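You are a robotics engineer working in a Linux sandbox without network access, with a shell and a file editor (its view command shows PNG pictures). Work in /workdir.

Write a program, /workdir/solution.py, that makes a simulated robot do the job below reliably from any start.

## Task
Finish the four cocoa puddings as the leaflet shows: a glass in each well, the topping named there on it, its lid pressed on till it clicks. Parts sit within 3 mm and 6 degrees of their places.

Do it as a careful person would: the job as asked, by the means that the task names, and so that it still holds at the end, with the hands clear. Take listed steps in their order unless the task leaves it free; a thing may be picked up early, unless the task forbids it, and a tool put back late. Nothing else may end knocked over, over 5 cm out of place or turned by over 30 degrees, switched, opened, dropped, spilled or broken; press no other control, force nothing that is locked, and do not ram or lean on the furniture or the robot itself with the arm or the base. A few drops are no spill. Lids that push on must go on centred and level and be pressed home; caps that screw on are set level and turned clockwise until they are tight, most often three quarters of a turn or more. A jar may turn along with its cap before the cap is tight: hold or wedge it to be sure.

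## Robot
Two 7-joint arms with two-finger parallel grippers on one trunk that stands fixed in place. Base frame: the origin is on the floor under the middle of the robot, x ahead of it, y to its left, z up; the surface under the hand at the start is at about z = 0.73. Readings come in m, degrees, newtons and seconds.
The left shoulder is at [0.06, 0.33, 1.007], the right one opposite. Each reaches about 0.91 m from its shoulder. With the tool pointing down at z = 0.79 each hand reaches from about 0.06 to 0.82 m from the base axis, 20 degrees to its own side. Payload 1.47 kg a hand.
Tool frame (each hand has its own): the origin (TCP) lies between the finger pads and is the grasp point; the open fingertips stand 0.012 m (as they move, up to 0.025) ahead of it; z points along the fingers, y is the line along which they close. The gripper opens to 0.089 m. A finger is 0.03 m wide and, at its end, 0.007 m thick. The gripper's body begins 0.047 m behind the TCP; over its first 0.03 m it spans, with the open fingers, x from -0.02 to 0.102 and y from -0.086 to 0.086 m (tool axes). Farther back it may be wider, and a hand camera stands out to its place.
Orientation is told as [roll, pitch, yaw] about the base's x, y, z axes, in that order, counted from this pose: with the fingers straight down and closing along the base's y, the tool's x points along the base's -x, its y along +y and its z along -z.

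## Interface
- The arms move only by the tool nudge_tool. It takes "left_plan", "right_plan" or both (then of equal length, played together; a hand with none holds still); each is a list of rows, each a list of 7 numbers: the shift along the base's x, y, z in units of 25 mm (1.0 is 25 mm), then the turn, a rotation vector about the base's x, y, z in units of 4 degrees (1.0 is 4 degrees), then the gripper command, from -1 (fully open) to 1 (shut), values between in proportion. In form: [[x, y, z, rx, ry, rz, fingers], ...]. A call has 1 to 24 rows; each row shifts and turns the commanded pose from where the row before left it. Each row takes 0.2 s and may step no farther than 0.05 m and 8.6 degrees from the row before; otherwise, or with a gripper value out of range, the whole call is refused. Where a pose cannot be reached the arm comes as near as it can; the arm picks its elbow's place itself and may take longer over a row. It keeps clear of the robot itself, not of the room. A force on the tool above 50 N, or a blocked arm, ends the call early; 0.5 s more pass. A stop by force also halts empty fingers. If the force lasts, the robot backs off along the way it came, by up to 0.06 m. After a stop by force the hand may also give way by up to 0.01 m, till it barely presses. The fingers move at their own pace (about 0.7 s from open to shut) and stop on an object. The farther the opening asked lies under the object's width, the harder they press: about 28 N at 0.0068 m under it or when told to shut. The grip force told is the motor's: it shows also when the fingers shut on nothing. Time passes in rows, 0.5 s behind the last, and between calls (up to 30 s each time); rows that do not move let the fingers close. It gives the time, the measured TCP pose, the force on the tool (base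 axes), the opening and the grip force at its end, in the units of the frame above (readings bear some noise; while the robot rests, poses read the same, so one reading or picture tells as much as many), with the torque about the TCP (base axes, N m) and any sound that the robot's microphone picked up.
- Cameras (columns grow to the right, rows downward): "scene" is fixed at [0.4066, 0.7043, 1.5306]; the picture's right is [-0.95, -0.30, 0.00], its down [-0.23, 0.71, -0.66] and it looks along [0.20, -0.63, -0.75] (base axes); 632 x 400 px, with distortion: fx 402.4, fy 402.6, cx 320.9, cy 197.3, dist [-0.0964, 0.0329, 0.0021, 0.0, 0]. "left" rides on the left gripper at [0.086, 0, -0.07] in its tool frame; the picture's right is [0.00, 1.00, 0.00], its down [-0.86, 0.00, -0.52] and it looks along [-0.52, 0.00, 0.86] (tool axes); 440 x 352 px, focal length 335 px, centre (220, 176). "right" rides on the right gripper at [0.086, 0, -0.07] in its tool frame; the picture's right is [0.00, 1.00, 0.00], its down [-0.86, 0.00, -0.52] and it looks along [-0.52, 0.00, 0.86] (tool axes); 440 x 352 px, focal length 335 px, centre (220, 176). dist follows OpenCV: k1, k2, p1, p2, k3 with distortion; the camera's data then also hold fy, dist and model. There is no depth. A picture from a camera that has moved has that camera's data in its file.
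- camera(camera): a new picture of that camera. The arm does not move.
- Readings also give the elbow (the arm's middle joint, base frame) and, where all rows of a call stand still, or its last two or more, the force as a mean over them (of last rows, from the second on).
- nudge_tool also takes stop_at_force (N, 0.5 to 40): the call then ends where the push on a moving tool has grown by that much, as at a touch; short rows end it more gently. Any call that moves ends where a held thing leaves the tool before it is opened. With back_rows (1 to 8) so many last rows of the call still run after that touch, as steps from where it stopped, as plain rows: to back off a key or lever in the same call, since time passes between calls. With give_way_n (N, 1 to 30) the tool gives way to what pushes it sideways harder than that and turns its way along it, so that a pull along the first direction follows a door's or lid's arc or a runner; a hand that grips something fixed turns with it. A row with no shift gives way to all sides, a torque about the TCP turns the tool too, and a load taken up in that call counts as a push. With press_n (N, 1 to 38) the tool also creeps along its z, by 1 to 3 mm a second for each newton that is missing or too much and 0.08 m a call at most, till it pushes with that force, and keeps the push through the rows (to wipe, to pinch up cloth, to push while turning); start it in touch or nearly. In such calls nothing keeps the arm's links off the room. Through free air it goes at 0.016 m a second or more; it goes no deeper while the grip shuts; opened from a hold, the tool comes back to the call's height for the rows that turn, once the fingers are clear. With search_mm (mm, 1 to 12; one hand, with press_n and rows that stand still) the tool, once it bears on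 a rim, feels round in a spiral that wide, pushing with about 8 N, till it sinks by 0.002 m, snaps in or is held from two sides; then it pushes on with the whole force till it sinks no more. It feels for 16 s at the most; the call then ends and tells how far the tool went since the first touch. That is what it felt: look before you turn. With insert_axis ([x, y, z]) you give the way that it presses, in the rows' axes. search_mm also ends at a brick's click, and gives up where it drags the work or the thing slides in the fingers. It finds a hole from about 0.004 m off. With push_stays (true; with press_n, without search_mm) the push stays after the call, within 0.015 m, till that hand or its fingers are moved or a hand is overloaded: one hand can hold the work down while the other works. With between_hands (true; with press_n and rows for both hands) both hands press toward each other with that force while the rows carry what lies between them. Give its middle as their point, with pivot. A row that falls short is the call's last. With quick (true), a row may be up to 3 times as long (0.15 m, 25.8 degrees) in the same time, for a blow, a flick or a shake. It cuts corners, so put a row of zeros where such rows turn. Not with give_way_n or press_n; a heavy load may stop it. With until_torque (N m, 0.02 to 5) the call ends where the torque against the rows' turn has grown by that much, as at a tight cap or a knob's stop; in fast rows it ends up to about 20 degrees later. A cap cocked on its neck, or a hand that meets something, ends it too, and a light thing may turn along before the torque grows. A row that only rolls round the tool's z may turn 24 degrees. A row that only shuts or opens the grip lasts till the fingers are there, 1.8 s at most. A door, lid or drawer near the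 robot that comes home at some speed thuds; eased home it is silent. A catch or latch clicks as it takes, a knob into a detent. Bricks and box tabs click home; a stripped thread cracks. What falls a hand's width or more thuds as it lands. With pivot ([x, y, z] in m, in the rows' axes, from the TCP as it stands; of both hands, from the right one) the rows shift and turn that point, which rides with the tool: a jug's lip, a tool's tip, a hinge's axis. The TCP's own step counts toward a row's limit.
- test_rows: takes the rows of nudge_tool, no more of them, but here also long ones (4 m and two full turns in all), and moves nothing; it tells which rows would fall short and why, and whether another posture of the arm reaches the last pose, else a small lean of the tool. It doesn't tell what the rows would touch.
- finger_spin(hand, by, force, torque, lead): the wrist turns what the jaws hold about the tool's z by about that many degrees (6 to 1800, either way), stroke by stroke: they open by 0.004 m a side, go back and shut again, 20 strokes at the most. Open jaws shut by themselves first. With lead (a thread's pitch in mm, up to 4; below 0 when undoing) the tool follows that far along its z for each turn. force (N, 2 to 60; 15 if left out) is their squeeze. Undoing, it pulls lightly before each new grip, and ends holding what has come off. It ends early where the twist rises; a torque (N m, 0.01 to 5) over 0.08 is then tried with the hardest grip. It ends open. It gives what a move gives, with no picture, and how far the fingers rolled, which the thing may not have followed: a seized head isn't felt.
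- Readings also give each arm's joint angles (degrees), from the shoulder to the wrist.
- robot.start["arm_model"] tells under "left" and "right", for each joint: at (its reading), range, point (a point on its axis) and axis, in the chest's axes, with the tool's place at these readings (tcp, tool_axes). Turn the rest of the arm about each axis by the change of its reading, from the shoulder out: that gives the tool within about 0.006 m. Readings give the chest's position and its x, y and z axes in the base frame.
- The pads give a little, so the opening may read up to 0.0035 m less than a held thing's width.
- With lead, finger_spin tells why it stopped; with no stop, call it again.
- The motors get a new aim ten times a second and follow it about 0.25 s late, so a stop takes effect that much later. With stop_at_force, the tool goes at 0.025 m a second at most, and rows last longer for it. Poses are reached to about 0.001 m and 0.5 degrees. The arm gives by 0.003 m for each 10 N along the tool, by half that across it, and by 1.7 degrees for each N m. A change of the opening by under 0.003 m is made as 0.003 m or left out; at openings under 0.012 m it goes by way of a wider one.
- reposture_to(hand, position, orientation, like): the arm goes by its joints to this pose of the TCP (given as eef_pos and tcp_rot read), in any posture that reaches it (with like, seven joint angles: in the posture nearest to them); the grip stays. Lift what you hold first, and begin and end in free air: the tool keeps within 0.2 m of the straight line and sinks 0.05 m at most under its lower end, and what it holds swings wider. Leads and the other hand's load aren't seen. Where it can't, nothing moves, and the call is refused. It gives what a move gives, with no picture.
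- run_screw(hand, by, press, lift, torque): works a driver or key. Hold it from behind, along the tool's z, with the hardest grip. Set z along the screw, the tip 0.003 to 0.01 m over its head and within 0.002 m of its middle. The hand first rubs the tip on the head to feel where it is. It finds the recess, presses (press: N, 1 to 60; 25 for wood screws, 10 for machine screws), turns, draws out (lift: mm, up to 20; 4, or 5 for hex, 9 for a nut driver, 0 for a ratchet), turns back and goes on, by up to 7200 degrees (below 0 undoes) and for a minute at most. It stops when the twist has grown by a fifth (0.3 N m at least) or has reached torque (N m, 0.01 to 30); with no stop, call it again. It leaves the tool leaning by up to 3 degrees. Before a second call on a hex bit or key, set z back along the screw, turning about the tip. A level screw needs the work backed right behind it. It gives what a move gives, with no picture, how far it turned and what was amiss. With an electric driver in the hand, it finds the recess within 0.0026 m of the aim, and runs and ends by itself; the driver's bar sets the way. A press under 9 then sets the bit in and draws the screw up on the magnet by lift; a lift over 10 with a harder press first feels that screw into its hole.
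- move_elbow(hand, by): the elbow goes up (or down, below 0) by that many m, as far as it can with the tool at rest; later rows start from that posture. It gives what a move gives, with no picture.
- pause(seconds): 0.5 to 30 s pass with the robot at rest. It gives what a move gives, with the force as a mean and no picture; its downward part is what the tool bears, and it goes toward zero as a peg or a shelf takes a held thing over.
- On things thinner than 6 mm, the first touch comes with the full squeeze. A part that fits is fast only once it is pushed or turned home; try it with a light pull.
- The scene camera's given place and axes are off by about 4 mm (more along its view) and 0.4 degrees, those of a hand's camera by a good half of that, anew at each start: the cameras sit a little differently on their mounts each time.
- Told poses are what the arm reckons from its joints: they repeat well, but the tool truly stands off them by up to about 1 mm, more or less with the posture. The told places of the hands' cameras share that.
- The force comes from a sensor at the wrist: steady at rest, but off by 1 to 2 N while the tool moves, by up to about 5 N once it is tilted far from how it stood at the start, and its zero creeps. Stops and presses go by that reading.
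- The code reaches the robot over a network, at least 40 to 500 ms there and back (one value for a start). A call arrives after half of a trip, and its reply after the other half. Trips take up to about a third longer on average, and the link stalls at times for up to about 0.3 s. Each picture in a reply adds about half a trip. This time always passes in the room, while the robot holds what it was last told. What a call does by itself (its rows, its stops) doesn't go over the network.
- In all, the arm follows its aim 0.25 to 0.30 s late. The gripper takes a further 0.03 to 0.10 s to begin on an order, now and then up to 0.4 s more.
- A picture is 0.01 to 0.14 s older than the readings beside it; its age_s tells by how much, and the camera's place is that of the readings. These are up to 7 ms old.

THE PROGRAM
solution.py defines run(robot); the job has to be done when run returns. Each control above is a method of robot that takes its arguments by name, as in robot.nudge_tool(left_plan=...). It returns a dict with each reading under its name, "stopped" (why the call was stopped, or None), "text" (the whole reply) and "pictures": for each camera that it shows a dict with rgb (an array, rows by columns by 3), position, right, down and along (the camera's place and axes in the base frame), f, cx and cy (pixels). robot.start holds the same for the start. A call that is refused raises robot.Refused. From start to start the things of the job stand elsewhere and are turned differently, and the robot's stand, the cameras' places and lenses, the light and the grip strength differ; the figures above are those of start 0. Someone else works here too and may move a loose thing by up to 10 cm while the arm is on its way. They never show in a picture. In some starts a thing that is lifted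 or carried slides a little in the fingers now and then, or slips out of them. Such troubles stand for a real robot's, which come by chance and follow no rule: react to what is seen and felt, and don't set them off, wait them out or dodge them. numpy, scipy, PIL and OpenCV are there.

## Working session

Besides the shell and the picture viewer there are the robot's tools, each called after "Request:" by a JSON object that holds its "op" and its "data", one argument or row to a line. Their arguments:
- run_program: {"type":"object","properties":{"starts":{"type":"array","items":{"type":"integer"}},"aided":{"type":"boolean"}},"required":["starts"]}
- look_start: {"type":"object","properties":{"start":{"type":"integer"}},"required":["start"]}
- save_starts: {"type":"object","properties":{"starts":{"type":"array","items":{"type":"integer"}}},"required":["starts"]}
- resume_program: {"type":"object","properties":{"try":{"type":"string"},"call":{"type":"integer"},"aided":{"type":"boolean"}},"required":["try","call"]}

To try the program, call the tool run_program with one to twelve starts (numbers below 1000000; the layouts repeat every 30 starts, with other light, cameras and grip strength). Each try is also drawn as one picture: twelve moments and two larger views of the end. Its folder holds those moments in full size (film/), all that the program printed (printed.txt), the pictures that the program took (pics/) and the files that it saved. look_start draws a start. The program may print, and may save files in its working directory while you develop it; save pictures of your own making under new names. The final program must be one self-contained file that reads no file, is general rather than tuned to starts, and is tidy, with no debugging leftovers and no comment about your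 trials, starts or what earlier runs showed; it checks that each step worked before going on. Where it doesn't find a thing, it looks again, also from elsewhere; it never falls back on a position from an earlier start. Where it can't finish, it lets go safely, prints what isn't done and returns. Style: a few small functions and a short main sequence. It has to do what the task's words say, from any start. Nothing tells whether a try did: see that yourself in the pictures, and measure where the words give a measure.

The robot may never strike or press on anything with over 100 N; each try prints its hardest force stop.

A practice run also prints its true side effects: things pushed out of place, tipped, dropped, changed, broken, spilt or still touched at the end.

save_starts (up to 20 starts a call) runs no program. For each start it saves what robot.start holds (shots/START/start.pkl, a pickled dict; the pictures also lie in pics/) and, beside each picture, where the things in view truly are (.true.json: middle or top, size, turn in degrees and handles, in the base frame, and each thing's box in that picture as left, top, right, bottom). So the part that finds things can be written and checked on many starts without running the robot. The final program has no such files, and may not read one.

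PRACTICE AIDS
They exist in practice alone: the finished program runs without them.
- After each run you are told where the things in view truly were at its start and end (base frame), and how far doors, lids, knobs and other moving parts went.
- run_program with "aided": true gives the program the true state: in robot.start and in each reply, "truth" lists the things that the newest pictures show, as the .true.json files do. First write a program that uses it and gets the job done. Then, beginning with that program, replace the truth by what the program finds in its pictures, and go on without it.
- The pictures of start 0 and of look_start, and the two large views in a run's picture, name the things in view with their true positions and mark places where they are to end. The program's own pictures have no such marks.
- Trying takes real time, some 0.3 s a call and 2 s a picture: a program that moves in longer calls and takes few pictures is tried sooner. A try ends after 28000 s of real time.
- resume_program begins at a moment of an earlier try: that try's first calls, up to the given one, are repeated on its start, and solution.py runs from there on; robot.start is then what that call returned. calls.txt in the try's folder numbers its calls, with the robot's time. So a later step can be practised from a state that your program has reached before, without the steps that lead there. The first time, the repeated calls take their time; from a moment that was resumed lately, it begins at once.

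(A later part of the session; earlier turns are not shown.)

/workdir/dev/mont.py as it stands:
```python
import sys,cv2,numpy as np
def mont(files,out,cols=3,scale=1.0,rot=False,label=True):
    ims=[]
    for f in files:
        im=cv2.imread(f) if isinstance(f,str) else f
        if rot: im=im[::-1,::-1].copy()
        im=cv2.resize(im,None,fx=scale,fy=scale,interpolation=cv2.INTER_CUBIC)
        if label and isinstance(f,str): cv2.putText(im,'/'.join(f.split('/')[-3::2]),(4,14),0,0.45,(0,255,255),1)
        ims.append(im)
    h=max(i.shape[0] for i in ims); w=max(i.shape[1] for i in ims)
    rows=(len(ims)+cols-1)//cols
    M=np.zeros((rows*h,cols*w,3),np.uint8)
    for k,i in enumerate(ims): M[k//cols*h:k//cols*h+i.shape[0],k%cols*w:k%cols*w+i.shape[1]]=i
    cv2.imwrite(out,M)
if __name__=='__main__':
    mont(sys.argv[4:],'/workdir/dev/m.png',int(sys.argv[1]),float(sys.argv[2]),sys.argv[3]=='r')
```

View /workdir/runs/004_start0/film.png

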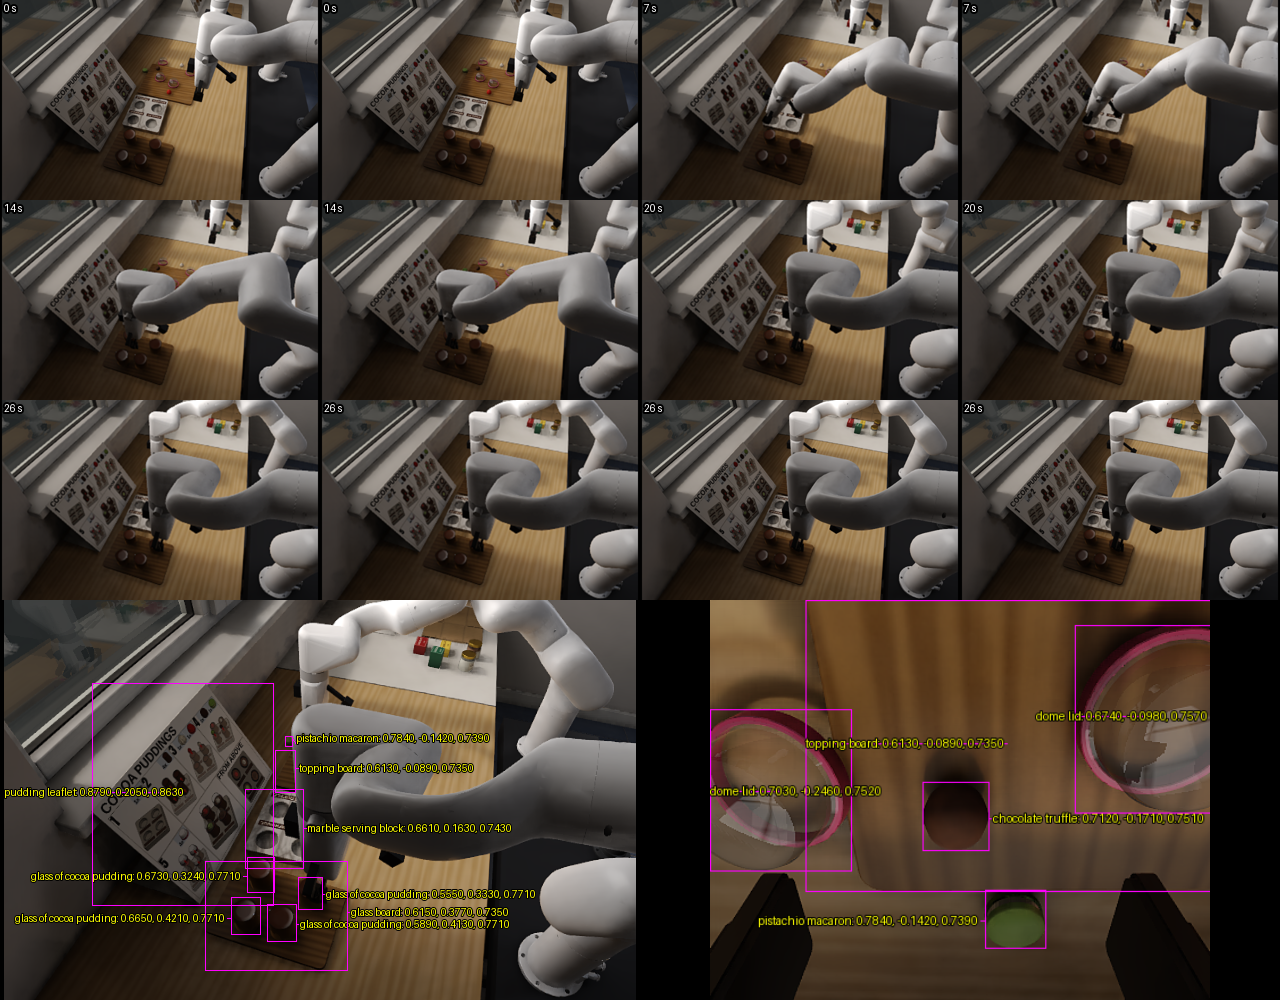

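```bash
cd /workdir; cat > dev/lib0.py <<'E'
import numpy as np, cv2, pickle, json
from scipy.spatial.transform import Rotation as Rot
DOWN = np.diag([-1.0, 1.0, -1.0])
SH = {'left': np.array([0.06, 0.33, 1.007]), 'right': np.array([0.06, -0.33, 1.007])}
def att(yaw, tilt=0.0, roll=0.0):
    """camera side faces the azimuth `yaw`; fingers lean toward it by tilt"""
    return Rot.from_euler('ZYX', [yaw, -tilt, roll], degrees=True).as_matrix() @ np.diag([1.0, -1.0, -1.0])
def rpy(R): return Rot.from_matrix(R @ DOWN).as_euler('xyz', degrees=True)
def grip(w): return float(np.clip(1 - 2*w/0.0888, -1, 1))
class Arm:
    def __init__(s, robot, h):
        s.robot, s.h, s.r, s.g = robot, h, robot.start, -1.0
    @property
    def p(s): return np.array(s.r[s.h+'_eef_pos'])
    @property
    def R(s): return Rot.from_euler('xyz', s.r[s.h+'_tcp_rot'], degrees=True).as_matrix() @ DOWN
    @property
    def w(s): return s.r[s.h+'_width']
    def say(s, tag=''):
        r, h = s.r, s.h
        extra = {k: v for k, v in r.items() if not k.startswith(('left', 'right', 'chest')) and k not in ('text', 'pictures', 'time', 'stopped', 'truth', 'arm_model')}
        print(tag, h, 't', r.get('time'), r[h+'_eef_pos'], r[h+'_tcp_rot'], 'F', r[h+'_contact_force'], 'w', r[h+'_width'], 'gf', r[h+'_grip_force'], 'q', r[h+'_joint angles'], r['stopped'] or '', extra or '')
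    def rows(s, rows, **kw):
        s.r = s.robot.nudge_tool(**{s.h+'_plan': [list(map(float, r)) for r in rows]}, **kw)
    def go(s, p, R=None, step=0.035, hold=0, tag='go', **kw):
        R = s.R if R is None else R
        d = np.array(p) - s.p
        rv = Rot.from_matrix(R @ s.R.T).as_rotvec(degrees=True)
        n = int(max(1, np.ceil(np.linalg.norm(d)/step), np.ceil(np.linalg.norm(rv)/8)))
        rows = [[*(d/n/0.025), *(rv/n/4), s.g]]*n + [[0]*6+[s.g]]*hold
        for i in range(0, len(rows), 24):
            s.rows(rows[i:i+24], **kw)
            if s.r['stopped']: break
        if tag: s.say(tag)
    def fine(s, p, R=None, **kw):
        R = s.R if R is None else R
        s.go(p, R, tag='', **kw)
        for i in range(3):
            if np.linalg.norm(s.p-p) < 0.0004: break
            s.go(p, R, tag='')
        s.say(f'fine{i}')
    def open(s, w, n=1):
        s.g = grip(w); s.rows([[0]*6+[s.g]]*n); s.say(f'open {w}')
    def home(s, p, R):
        s.r = s.robot.reposture_to(hand=s.h, position=list(map(float, p)), orientation=list(map(float, rpy(R))), like=[0, 0, 0, 110, 0, 60, 0]); s.say('home')
    def pic(s):
        return s.robot.camera(camera=s.h)['pictures'][s.h]
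    def cam_at(s, c, R):
        s.go(np.array(c) - R @ [0.086, 0, -0.07], R); return s.pic()
def az(h, p): return float(np.degrees(np.arctan2(p[1]-SH[h][1], p[0]-SH[h][0])))
E
cat > dev/exp2.py <<'E'
def run(robot):
    L, Rr = Arm(robot, 'left'), Arm(robot, 'right')
    L.home([0.5, 0.33, 1.0], att(0, 31))
    Rr.home([0.5, -0.33, 1.0], att(0, 31))
    robot.camera(camera='scene')
    L.cam_at([0.66, 0.163, 1.0], att(0, 31))
    L.cam_at([0.66, 0.163, 0.95], att(-45, 31))
    L.cam_at([0.62, 0.163, 0.95], att(45, 31))
    L.cam_at([0.62, 0.37, 1.05], att(0, 31))
    L.cam_at([0.62, 0.37, 0.98], att(0, 31))
    L.cam_at([0.555, 0.333, 0.94], att(0, 31))
    # look at the right gripper
    Rr.go([0.5, -0.05, 1.0], att(0, 0))
    L.go([0.5, 0.2, 1.0], att(-90, 0))
    L.cam_at([0.5, 0.17, 1.05], att(-90, 90))
    robot.camera(camera='scene')
    Rr.go([0.5, -0.05, 0.97], att(-90, 0)); L.pic()
    for w in (0.06, 0.04, 0.026, 0.0):
        Rr.open(w); L.pic()
    Rr.open(0.0888)
    Rr.go([0.5, -0.05, 0.97], att(0, 0)); L.pic()
E
cat dev/lib0.py dev/exp2.py > solution.py
```

```text
(no output)
```

Request:
{"op": "run_program", "data": {
  "starts": [0]
}}

```text
start 0: the program ran to its end; ended at 40 s after 33 calls; force stops 0; side effects: none; picture: runs/005_start0/film.png
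truly, at the start (base frame, m): marble serving block middle [0.661, 0.163, 0.743], turned 3.0 degrees; glass of cocoa pudding middle [0.589, 0.413, 0.771], turned 24.0 degrees; strawberry middle [0.593, -0.004, 0.752], turned -166.0 degrees; glass of cocoa pudding middle [0.555, 0.333, 0.771], turned -90.0 degrees; meringue middle [0.585, -0.259, 0.742], turned 141.0 degrees; glass of cocoa pudding middle [0.665, 0.421, 0.771], turned -90.0 degrees; pistachio macaron middle [0.784, -0.142, 0.739], turned 2.0 degrees; glass of cocoa pudding middle [0.673, 0.324, 0.771], turned -136.0 degrees; chocolate truffle middle [0.712, -0.171, 0.751], turned 111.0 degrees; dome lid middle [0.589, -0.074, 0.757], turned 177.0 degrees; dome lid middle [0.674, -0.098, 0.757], turned 156.0 degrees; dome lid middle [0.703, -0.246, 0.752], turned 130.0 degrees; dome lid middle [0.517, -0.199, 0.757], turned -15.0 degrees; topping board middle [0.613, -0.089, 0.735], turned -90.0 degrees; glass board middle [0.615, 0.377, 0.735], turned -90.0 degrees
truly, at the end (base frame, m): marble serving block middle [0.661, 0.163, 0.743], turned 3.0 degrees; glass of cocoa pudding middle [0.589, 0.413, 0.771], turned 24.0 degrees; strawberry middle [0.593, -0.004, 0.752], turned -166.0 degrees; glass of cocoa pudding middle [0.555, 0.333, 0.771], turned -90.0 degrees; meringue middle [0.585, -0.259, 0.742], turned 141.0 degrees; glass of cocoa pudding middle [0.665, 0.421, 0.771], turned -90.0 degrees; pistachio macaron middle [0.784, -0.142, 0.739], turned 2.0 degrees; glass of cocoa pudding middle [0.673, 0.324, 0.771], turned -136.0 degrees; chocolate truffle middle [0.712, -0.171, 0.751], turned 111.0 degrees; dome lid middle [0.589, -0.074, 0.757], turned 177.0 degrees; dome lid middle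 [0.674, -0.098, 0.757], turned 156.0 degrees; dome lid middle [0.703, -0.246, 0.752], turned 130.0 degrees; dome lid middle [0.517, -0.199, 0.757], turned -15.0 degrees; topping board middle [0.613, -0.089, 0.735], turned -90.0 degrees; glass board middle [0.615, 0.377, 0.735], turned -90.0 degrees; pudding leaflet middle [0.879, 0.205, 0.863], turned -90.0 degrees
[0.5001, -0.33, 0.9999] [0.1, 31.0, 179.9] F [0.5, 0.3, -0.3] w 0.0888 gf 0.1 q [-37.0, -31.8, 36.5, 147.1, 35.7, 31.8, -25.8]  
go left t 8.6 [0.6226, 0.1621, 0.8963] [-0.1, 31.1, 179.9] F [-0.2, 0.7, 0.0] w 0.0888 gf 0.1 q [-107.9, -22.2, 126.6, 125.4, 21.8, 12.9, 5.2]  
go left t 10.5 [0.6332, 0.1902, 0.8456] [0.0, 31.5, 134.9] F [-0.1, -0.7, 0.3] w 0.0888 gf 0.0 q [-150.3, -22.0, 161.3, 118.3, 62.7, 25.6, -85.6]  
go left t 13.7 [0.5933, 0.1366, 0.8457] [0.0, 30.6, -134.8] F [-0.9, 0.8, -0.4] w 0.0888 gf 0.1 q [-87.1, -62.1, 104.1, 112.0, 43.5, 44.5, 47.9]  
go left t 16.0 [0.5822, 0.3693, 0.9449] [-0.3, 31.0, 179.6] F [-1.0, -0.3, -0.6] w 0.0888 gf 0.0 q [-77.4, -11.6, 74.2, 136.1, 36.8, 19.1, -32.9]  
go left t 17.3 [0.5827, 0.3708, 0.8764] [0.2, 31.4, -179.8] F [-0.4, 0.8, -0.2] w 0.0888 gf 0.0 q [-128.9, -10.4, 129.7, 137.1, 53.6, 7.8, -48.0]  
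go left t 18.5 [0.5174, 0.3327, 0.8362] [0.3, 31.0, -179.8] F [-0.4, 0.2, -0.6] w 0.0888 gf 0.0 q [-131.0, -6.7, 143.0, 144.6, 84.8, -2.6, -72.1]  
go right t 21.0 [0.5014, -0.0503, 0.9999] [-0.1, 0.0, 179.9] F [0.8, -0.2, -0.2] w 0.0888 gf 0.1 q [-86.7, -22.1, 108.5, 99.9, 21.9, 73.9, 16.9]  
go left t 24.6 [0.5, 0.1996, 0.9988] [-0.4, -0.6, 90.1] F [-0.3, -0.6, -0.2] w 0.0888 gf 0.0 q [-63.8, -14.8, 74.4, 115.1, 14.6, 69.4, -84.9]  
go left t 27.6 [0.4997, 0.1001, 0.9636] [-173.7, 89.6, -83.9] F [-1.1, -4.9, 1.0] w 0.0888 gf 0.1 q [-53.2, 31.0, 56.0, 128.1, 74.3, 70.4, -143.6]  
go right t 30.7 [0.499, -0.0505, 0.9697] [-0.1, 0.0, 90.2] F [0.2, -0.2, 0.1] w 0.0888 gf 0.0 q [-80.6, -39.5, 94.2, 102.3, 40.4, 77.8, 94.5]  
open 0.06 right t 32.0 [0.4989, -0.0505, 0.9696] [-0.1, 0.1, 90.3] F [0.1, -0.2, 0.1] w 0.06 gf 0.1 q [-80.6, -39.5, 94.2, 102.3, 40.4, 77.8, 94.4]  
open 0.04 right t 33.1 [0.4989, -0.0505, 0.9696] [-0.1, 0.1, 90.3] F [0.0, -0.1, 0.1] w 0.04 gf 0.0 q [-80.6, -39.5, 94.2, 102.3, 40.4, 77.8, 94.4]  
open 0.026 right t 34.1 [0.4989, -0.0505, 0.9696] [-0.1, 0.1, 90.3] F [0.0, -0.2, 0.1] w 0.026 gf 0.1 q [-80.6, -39.5, 94.2, 102.3, 40.4, 77.8, 94.4]  
open 0.0 right t 35.2 [0.4989, -0.0505, 0.9696] [-0.1, 0.1, 90.3] F [0.1, -0.2, 0.2] w 0.0 gf 22.8 q [-80.6, -39.5, 94.2, 102.3, 40.4, 77.8, 94.4]  
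open 0.0888 right t 36.7 [0.4989, -0.0505, 0.9696] [-0.1, 0.1, 90.3] F [0.1, -0.1, 0.2] w 0.0888 gf 0.1 q [-80.6, -39.5, 94.2, 102.3, 40.4, 77.8, 94.4]  
go right t 39.7 [0.5004, -0.0499, 0.9702] [0.1, -0.1, -179.9] F [0.1, -0.1, 0.2] w 0.0888 gf 0.2 q [-87.4, -23.5, 110.2, 103.3, 23.4, 69.9, 15.9]
```

```bash
cd /workdir; ls runs/005_start0/pics/*.png | xargs -n1 basename | tr '\n' ' '; python3 dev/mont.py 4 1 n $(ls runs/005_start0/pics/*left.png | sed -n 2,20p) $(ls runs/005_start0/pics/*scene.png | sed -n 2,3p)
```

```text
000_left.png 000_right.png 000_scene.png 004_scene.png 006_left.png 008_left.png 011_left.png 013_left.png 015_left.png 017_left.png 023_left.png 024_scene.png 026_left.png 028_left.png 031_left.png 033_left.png 035_left.png 039_left.png 
```

View /workdir/dev/m.png

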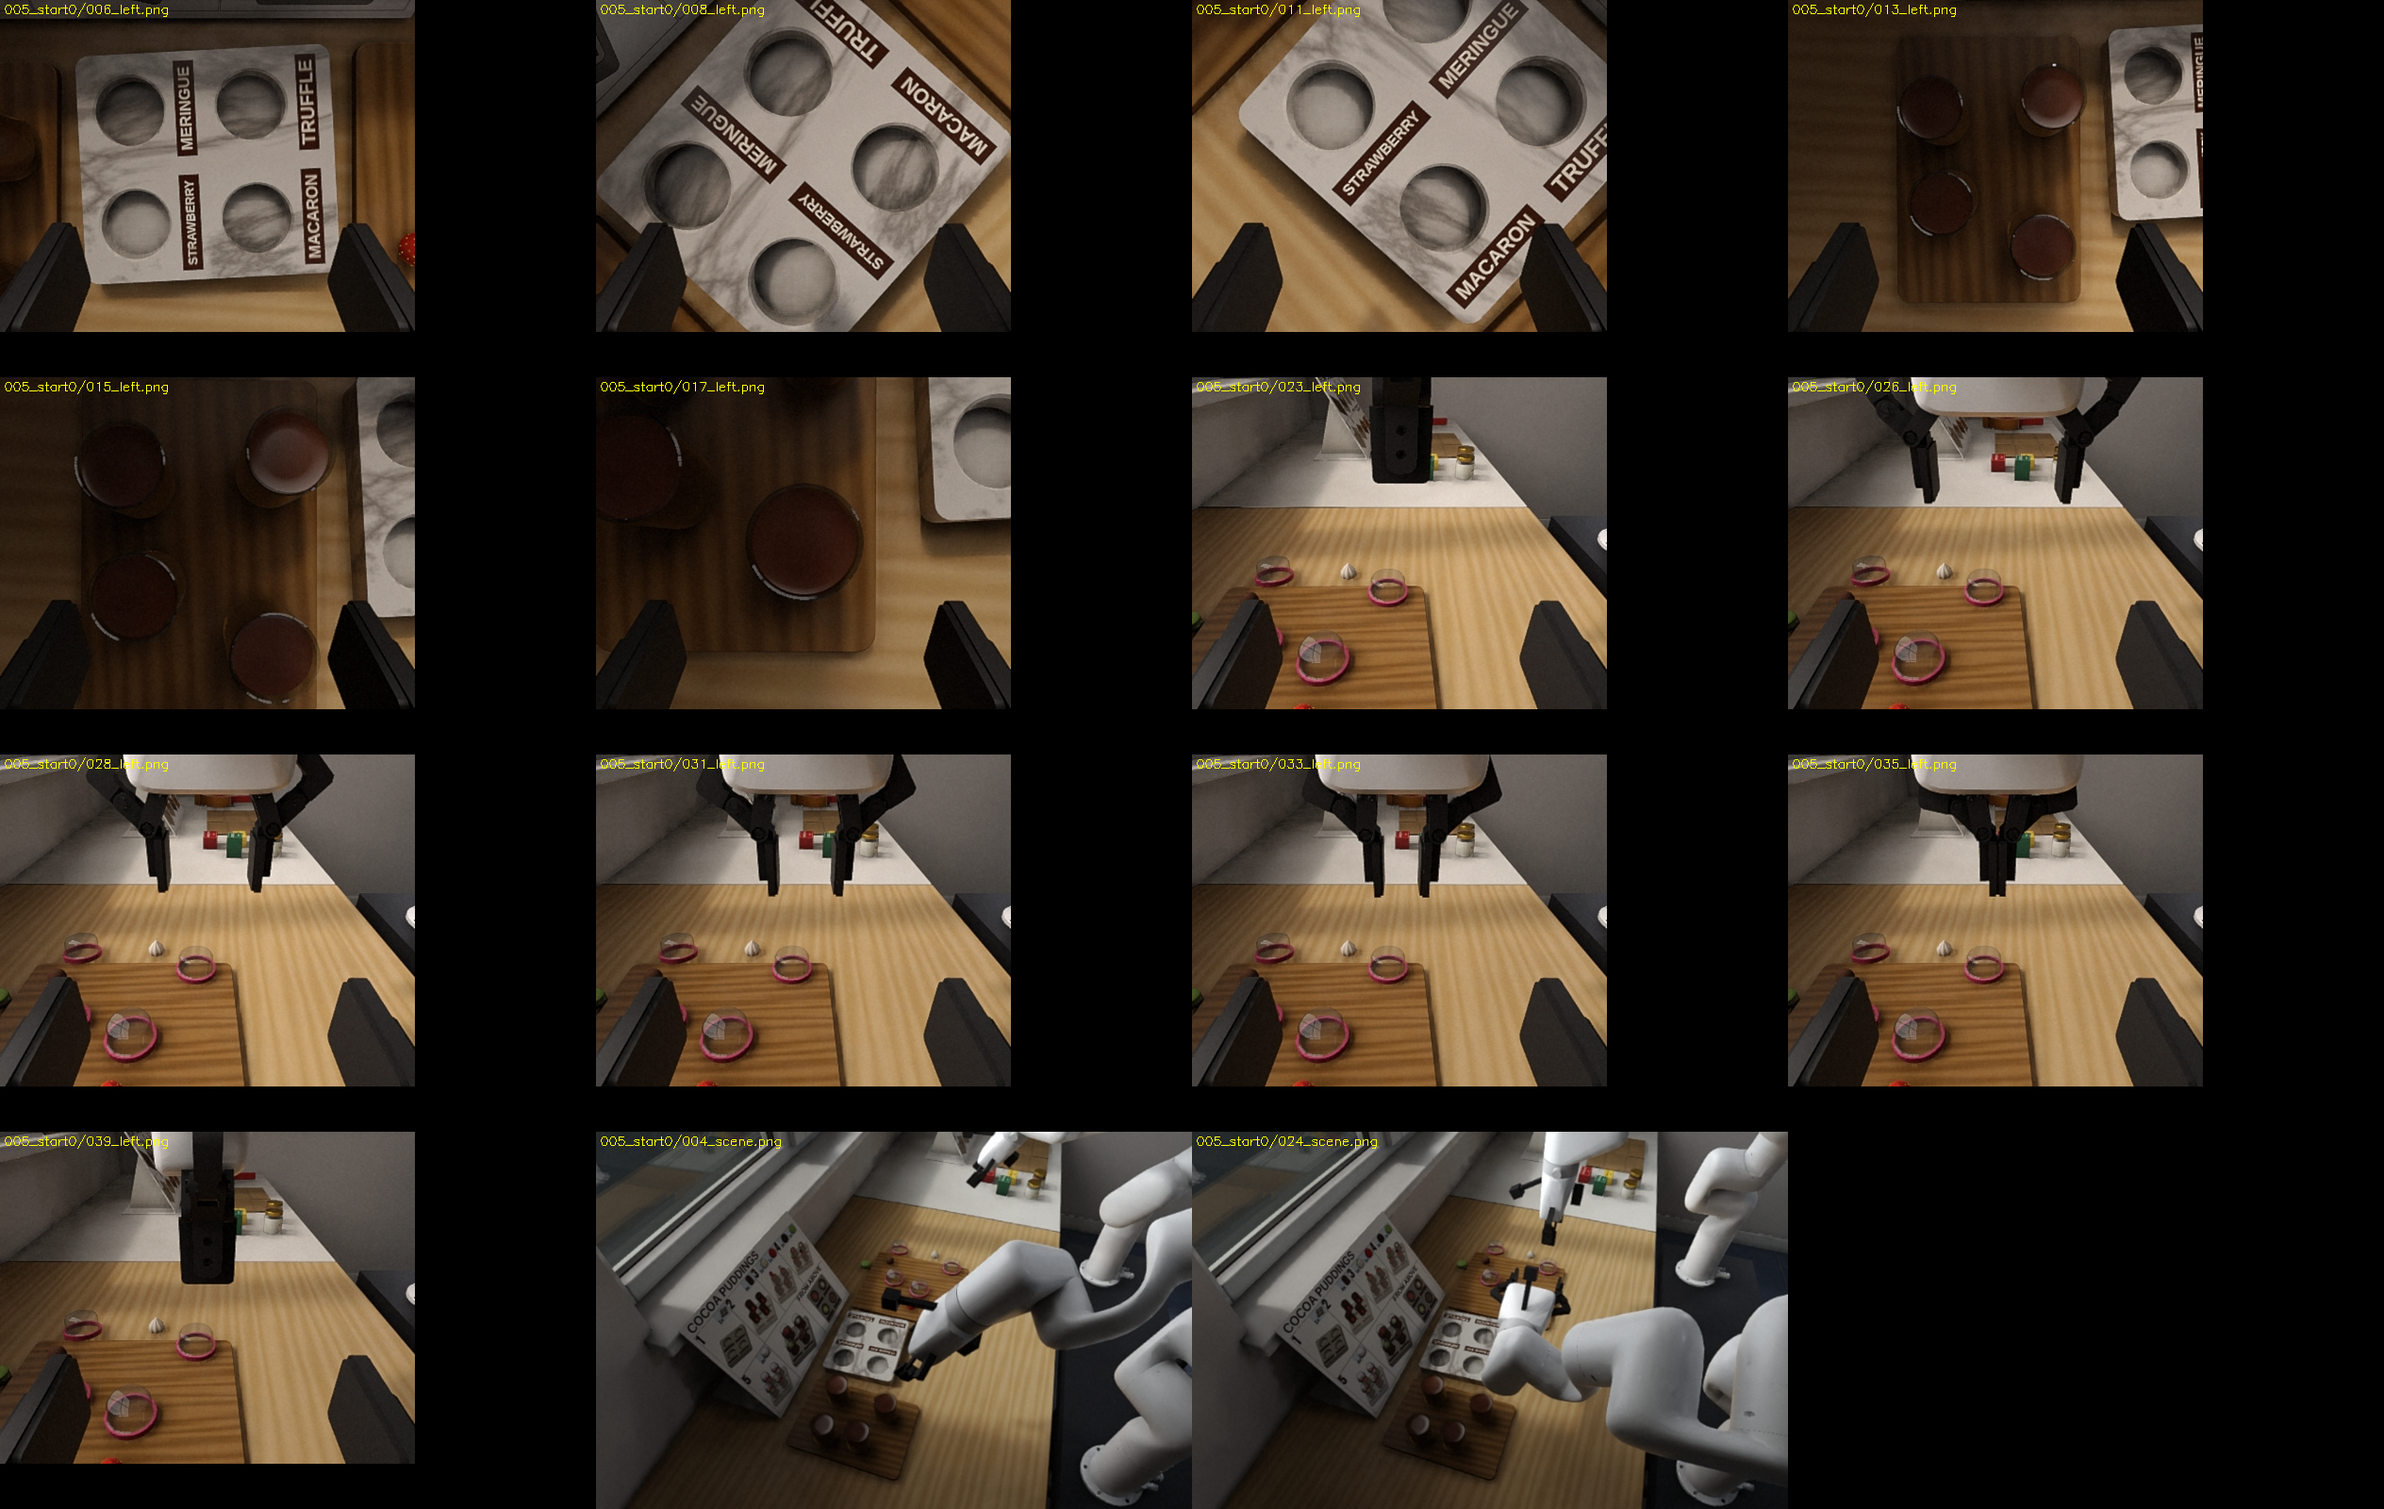

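```bash
cd /workdir; cat > dev/vis.py <<'E'
import cv2,json,numpy as np,glob
def load(f):
    d=json.load(open(f.replace('.png','.json')))
    d={k:(np.array(v) if isinstance(v,list) else v) for k,v in d.items()}
    d['rgb']=cv2.imread(f)[:,:,::-1].copy(); d['file']=f
    return d
def project(pic,P):
    q=(np.asarray(P,float)-pic['position'])@np.array([pic['right'],pic['down'],pic['along']]).T
    return q[...,:2]/q[...,2:]*pic['f']+[pic['cx'],pic['cy']]
def plane(pic,o,u,v,nu,nv,res):
    a=(np.arange(nu)-nu/2)*res; b=(np.arange(nv)-nv/2)*res
    P=np.array(o)+a[None,:,None]*np.array(u)+b[:,None,None]*np.array(v)
    uv=project(pic,P).astype(np.float32)-0.5
    return cv2.remap(pic['rgb'],uv[...,0],uv[...,1],cv2.INTER_CUBIC)
def grid(im,res,step=0.01,col=(0,255,255)):
    im=im.copy(); h,w=im.shape[:2]; s=step/res
    ov=im.copy()
    for k in range(-40,41):
        x=int(round(w/2+k*s)); y=int(round(h/2+k*s))
        cv2.line(ov,(x,0),(x,h),col if k else (255,0,0),1); cv2.line(ov,(0,y),(w,y),col if k else (255,0,0),1)
    return cv2.addWeighted(im,0.75,ov,0.25,0)
def save(im,f='/workdir/dev/m.png'): cv2.imwrite(f,im[:,:,::-1])
E
python3 -c "
import sys; sys.path.insert(0,'dev')
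from vis import *
a=np.radians(3); u=[np.cos(a),np.sin(a),0]; v=[np.sin(a),-np.cos(a),0]
p=load('runs/005_start0/pics/006_left.png')
A=grid(plane(p,[0.661,0.163,0.756],u,v,880,880,0.00025),0.00025)
p=load('runs/005_start0/pics/033_left.png')
g=lambda im:(255*(im/255.)**0.5).astype(np.uint8)
B=grid(g(plane(p,[0.4989,-0.0505+0.015,0.9696],[-1,0,0],[0,0,-1],880,440,0.00025)),0.00025)
p=load('runs/005_start0/pics/039_left.png')
C=grid(g(plane(p,[0.5004,-0.0499+0.0444,0.9702],[-1,0,0],[0,0,-1],880,440,0.00025)),0.00025)
save(np.hstack([A,np.vstack([B,C])]))
"
```

```text
(no output)
```

View /workdir/dev/m.png

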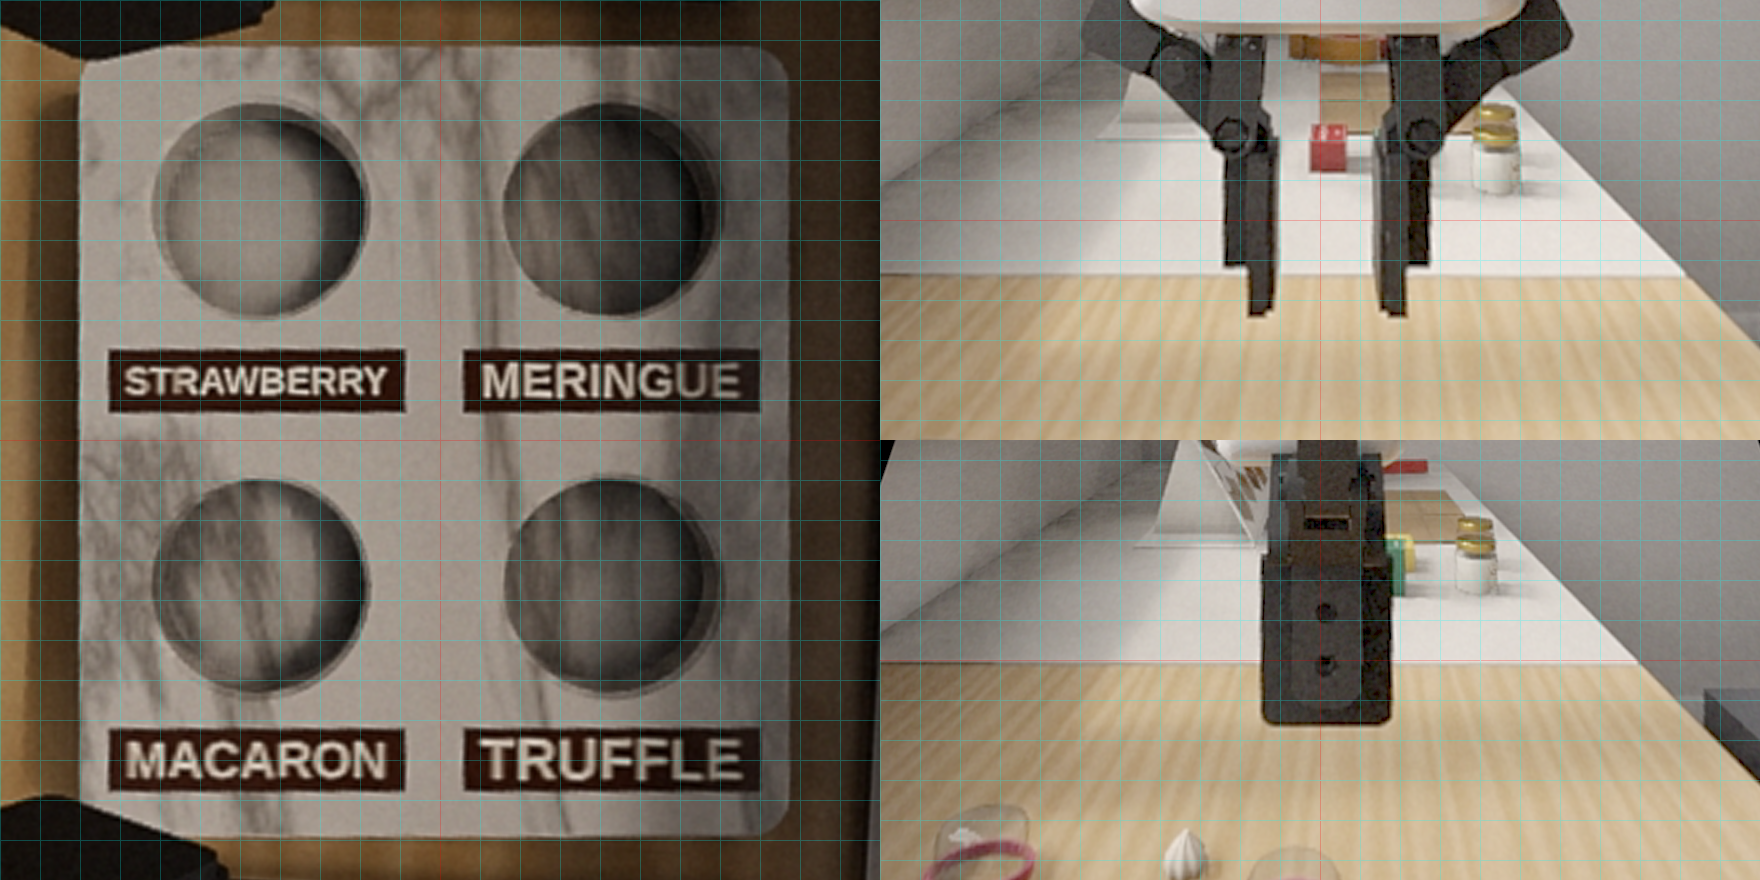

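```bash
cd /workdir; cat >> dev/lib0.py <<'E'
def tip(w):
    s = 0.644 - (0.0888 - w)/0.11
    return 0.012 + 0.055*(np.sqrt(1 - s*s) - 0.765)
E
cat > dev/exp3.py <<'E'
def run(robot):
    L, Rr = Arm(robot, 'left'), Arm(robot, 'right')
    L.home([0.5, 0.33, 1.0], att(0, 31))
    Rr.home([0.5, -0.33, 1.0], att(0, 31))
    L.go([0.5, 0.2, 1.0], att(-90, 0))
    L.cam_at([0.5, 0.12, 0.93], att(-90, 100))
    items = [('straw', [0.593, -0.004, 0.740], 0.026, 0.008, 90), ('merin', [0.585, -0.259, 0.730], 0.025, 0.005, 0), ('choco', [0.712, -0.171, 0.740], 0.026, 0.008, 60), ('lid', [0.589, -0.074, 0.740], 0.055, 0.012, 90), ('mac', [0.784, -0.142, 0.730], 0.03, 0.009, 15)]
    for name, p, w, h, yaw in items:
        p = np.array(p)
        R = att(yaw, 0) if name != 'mac' else att(yaw, 20)
        if name == 'mac': h += 0.003
        g = p + [0, 0, h] - R[:, 2]*tip(w)
        Rr.g = grip(w+0.02)
        Rr.go(g + [0, 0, 0.12], R)
        Rr.fine(g + [0, 0, 0.04], R)
        Rr.go(g, R, stop_at_force=5)
        Rr.pic()
        for d in (0.002, -0.001, -0.004, -0.007):
            Rr.open(w+d)
        Rr.go(g + [0, 0, 0.12], R)
        Rr.pic()
        Rr.go([0.5, 0.02, 0.90], att(90, R[2,2] > -0.99 and 20 or 0)) if False else None
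        Rr.go([0.5, 0.0, 0.90], att(-90+180, 0)) if False else None
        Rr.go([0.5, -0.02, 0.90], att(0, 20 if name == 'mac' else 0))
        L.pic()
        Rr.go([0.5, -0.02, 0.90], att(-90, 20 if name == 'mac' else 0))
        L.pic()
        Rr.go(g + [0, 0, 0.12], R)
        Rr.fine(g + [0, 0, 0.01], R)
        Rr.go(g - [0, 0, 0.003], R, stop_at_force=3)
        Rr.open(w+0.02)
        Rr.go(g + [0, 0, 0.05], R)
        Rr.pic()
        Rr.go(g + [0, 0, 0.12], R)
E
cat dev/lib0.py dev/exp3.py > solution.py; sed -i 's/L.cam_at(\[0.5, 0.12, 0.93\]/L.cam_at([0.5, 0.17, 0.91]/' solution.py
```

```text
(no output)
```

Request:
{"op": "run_program", "data": {
  "starts": [0]
}}

```text
start 0: the program ran to its end; ended at 156 s after 137 calls; force stops 0; side effects: none; picture: runs/006_start0/film.png
truly, at the start (base frame, m): marble serving block middle [0.661, 0.163, 0.743], turned 3.0 degrees; glass of cocoa pudding middle [0.589, 0.413, 0.771], turned 24.0 degrees; strawberry middle [0.593, -0.004, 0.752], turned -166.0 degrees; glass of cocoa pudding middle [0.555, 0.333, 0.771], turned -90.0 degrees; meringue middle [0.585, -0.259, 0.742], turned 141.0 degrees; glass of cocoa pudding middle [0.665, 0.421, 0.771], turned -90.0 degrees; pistachio macaron middle [0.784, -0.142, 0.739], turned 2.0 degrees; glass of cocoa pudding middle [0.673, 0.324, 0.771], turned -136.0 degrees; chocolate truffle middle [0.712, -0.171, 0.751], turned 111.0 degrees; dome lid middle [0.589, -0.074, 0.757], turned 177.0 degrees; dome lid middle [0.674, -0.098, 0.757], turned 156.0 degrees; dome lid middle [0.703, -0.246, 0.752], turned 130.0 degrees; dome lid middle [0.517, -0.199, 0.757], turned -15.0 degrees; topping board middle [0.613, -0.089, 0.735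], turned -90.0 degrees; glass board middle [0.615, 0.377, 0.735], turned -90.0 degrees
truly, at the end (base frame, m): marble serving block middle [0.661, 0.163, 0.743], turned 3.0 degrees; glass of cocoa pudding middle [0.589, 0.413, 0.771], turned 24.0 degrees; strawberry middle [0.541, -0.008, 0.752], turned -74.0 degrees; glass of cocoa pudding middle [0.572, 0.331, 0.771], turned -86.0 degrees; meringue middle [0.585, -0.259, 0.742], turned 138.0 degrees; glass of cocoa pudding middle [0.665, 0.421, 0.771], turned -90.0 degrees; pistachio macaron middle [0.785, -0.142, 0.739], turned 2.0 degrees; glass of cocoa pudding middle [0.673, 0.324, 0.771], turned -136.0 degrees; chocolate truffle middle [0.713, -0.172, 0.751], turned 110.0 degrees; dome lid middle [0.552, -0.066, 0.757], turned -97.0 degrees; dome lid middle [0.674, -0.098, 0.757], turned 156.0 degrees; dome lid middle [0.703, -0.246, 0.752], turned 130.0 degrees; dome lid middle [0.517, -0.199, 0.757], turned -15.0 degrees; topping board middle [0.613, -0.089, 0.735], turned -90.0 degrees; glass board middle [0.615, 0.377, 0.735], turned -90.0 degrees; pudding leaflet middle [0.879, 0.205, 0.863], turned -90.0 degrees
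1, -0.1] w 0.05 gf 0.0 q [83.4, 90.2, -110.0, 94.8, 88.5, 109.8, 175.3]  
go right t 133.9 [0.548, -0.0486, 0.8961] [0.0, -0.2, -6.9] F [0.2, 0.1, 0.0] w 0.05 gf 0.1 q [83.4, 90.2, -110.0, 94.8, 88.5, 109.8, 175.3]  
open 0.032 right t 135.0 [0.548, -0.0486, 0.8961] [0.0, -0.2, -6.9] F [0.1, 0.1, 0.0] w 0.032 gf 0.0 q [83.4, 90.2, -110.0, 94.8, 88.5, 109.8, 175.3]  
open 0.028999999999999998 right t 136.3 [0.548, -0.0486, 0.8961] [0.0, -0.2, -6.9] F [0.2, 0.1, -0.1] w 0.0288 gf 0.1 q [83.4, 90.2, -110.0, 94.8, 88.5, 109.8, 175.3]  
open 0.026 right t 137.6 [0.548, -0.0486, 0.8961] [0.0, -0.2, -6.9] F [0.2, 0.1, 0.0] w 0.026 gf 0.0 q [83.4, 90.2, -110.0, 94.8, 88.5, 109.8, 175.3]  
open 0.023 right t 138.4 [0.548, -0.0486, 0.8961] [0.0, -0.2, -6.9] F [0.1, 0.1, 0.1] w 0.0228 gf 0.1 q [83.4, 90.2, -110.0, 94.8, 88.5, 109.8, 175.3]  
go right t 139.2 [0.548, -0.0486, 0.8961] [0.0, -0.2, -6.9] F [0.1, 0.3, -0.1] w 0.0228 gf 0.0 q [83.4, 90.2, -110.0, 94.8, 88.5, 109.8, 175.3]  
go right t 140.0 [0.548, -0.0486, 0.8961] [0.0, -0.2, -6.9] F [0.1, 0.3, -0.1] w 0.0228 gf 0.0 q [83.4, 90.2, -110.0, 94.8, 88.5, 109.8, 175.3]  
go right t 143.3 [0.4999, -0.0203, 0.9002] [0.2, 20.1, 90.1] F [0.2, 0.2, 0.1] w 0.0228 gf 0.1 q [89.7, 92.3, -111.1, 85.9, 72.5, 111.4, 87.1]  
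go right t 146.8 [0.7755, -0.1415, 0.8854] [0.0, 19.8, -164.8] F [-0.2, 1.2, -0.2] w 0.0228 gf 0.1 q [52.5, 85.5, -98.4, 67.0, 99.0, 82.3, -30.1]  
fine2 right t 150.5 [0.7754, -0.144, 0.7751] [-0.1, 20.2, -164.7] F [0.0, 0.2, -0.3] w 0.0228 gf 0.0 q [54.1, 94.5, -92.6, 70.1, 105.9, 73.7, -32.6]  
go right t 151.8 [0.7765, -0.1447, 0.7694] [-0.1, 19.8, -164.8] F [0.0, 0.1, 0.2] w 0.0228 gf 0.1 q [53.4, 94.5, -91.9, 69.0, 105.3, 73.3, -32.3] stopped in row 1 (right hand): the force on the tool changed by as much as was asked; the commanded pose now lies on the row's line, as far along as the tool got {'stopped in row 1 (right hand)': "the force on the tool changed by as much as was asked; the commanded pose now lies on the row's line, as far along as the tool got"}
open 0.05 right t 152.8 [0.7765, -0.1447, 0.7694] [-0.1, 19.8, -164.8] F [0.0, 0.4, -0.3] w 0.05 gf 0.0 q [53.4, 94.5, -91.9, 69.0, 105.3, 73.3, -32.3]  
go right t 153.8 [0.775, -0.1437, 0.8145] [-0.2, 20.1, -165.3] F [0.0, 0.3, -0.4] w 0.05 gf 0.0 q [54.1, 90.3, -93.2, 70.1, 101.9, 75.7, -31.7]  
go right t 155.8 [0.7761, -0.1442, 0.8857] [0.4, 19.8, -164.6] F [0.0, 0.2, -0.5] w 0.05 gf 0.0 q [52.4, 84.9, -97.6, 67.0, 97.9, 81.6, -30.3]
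```

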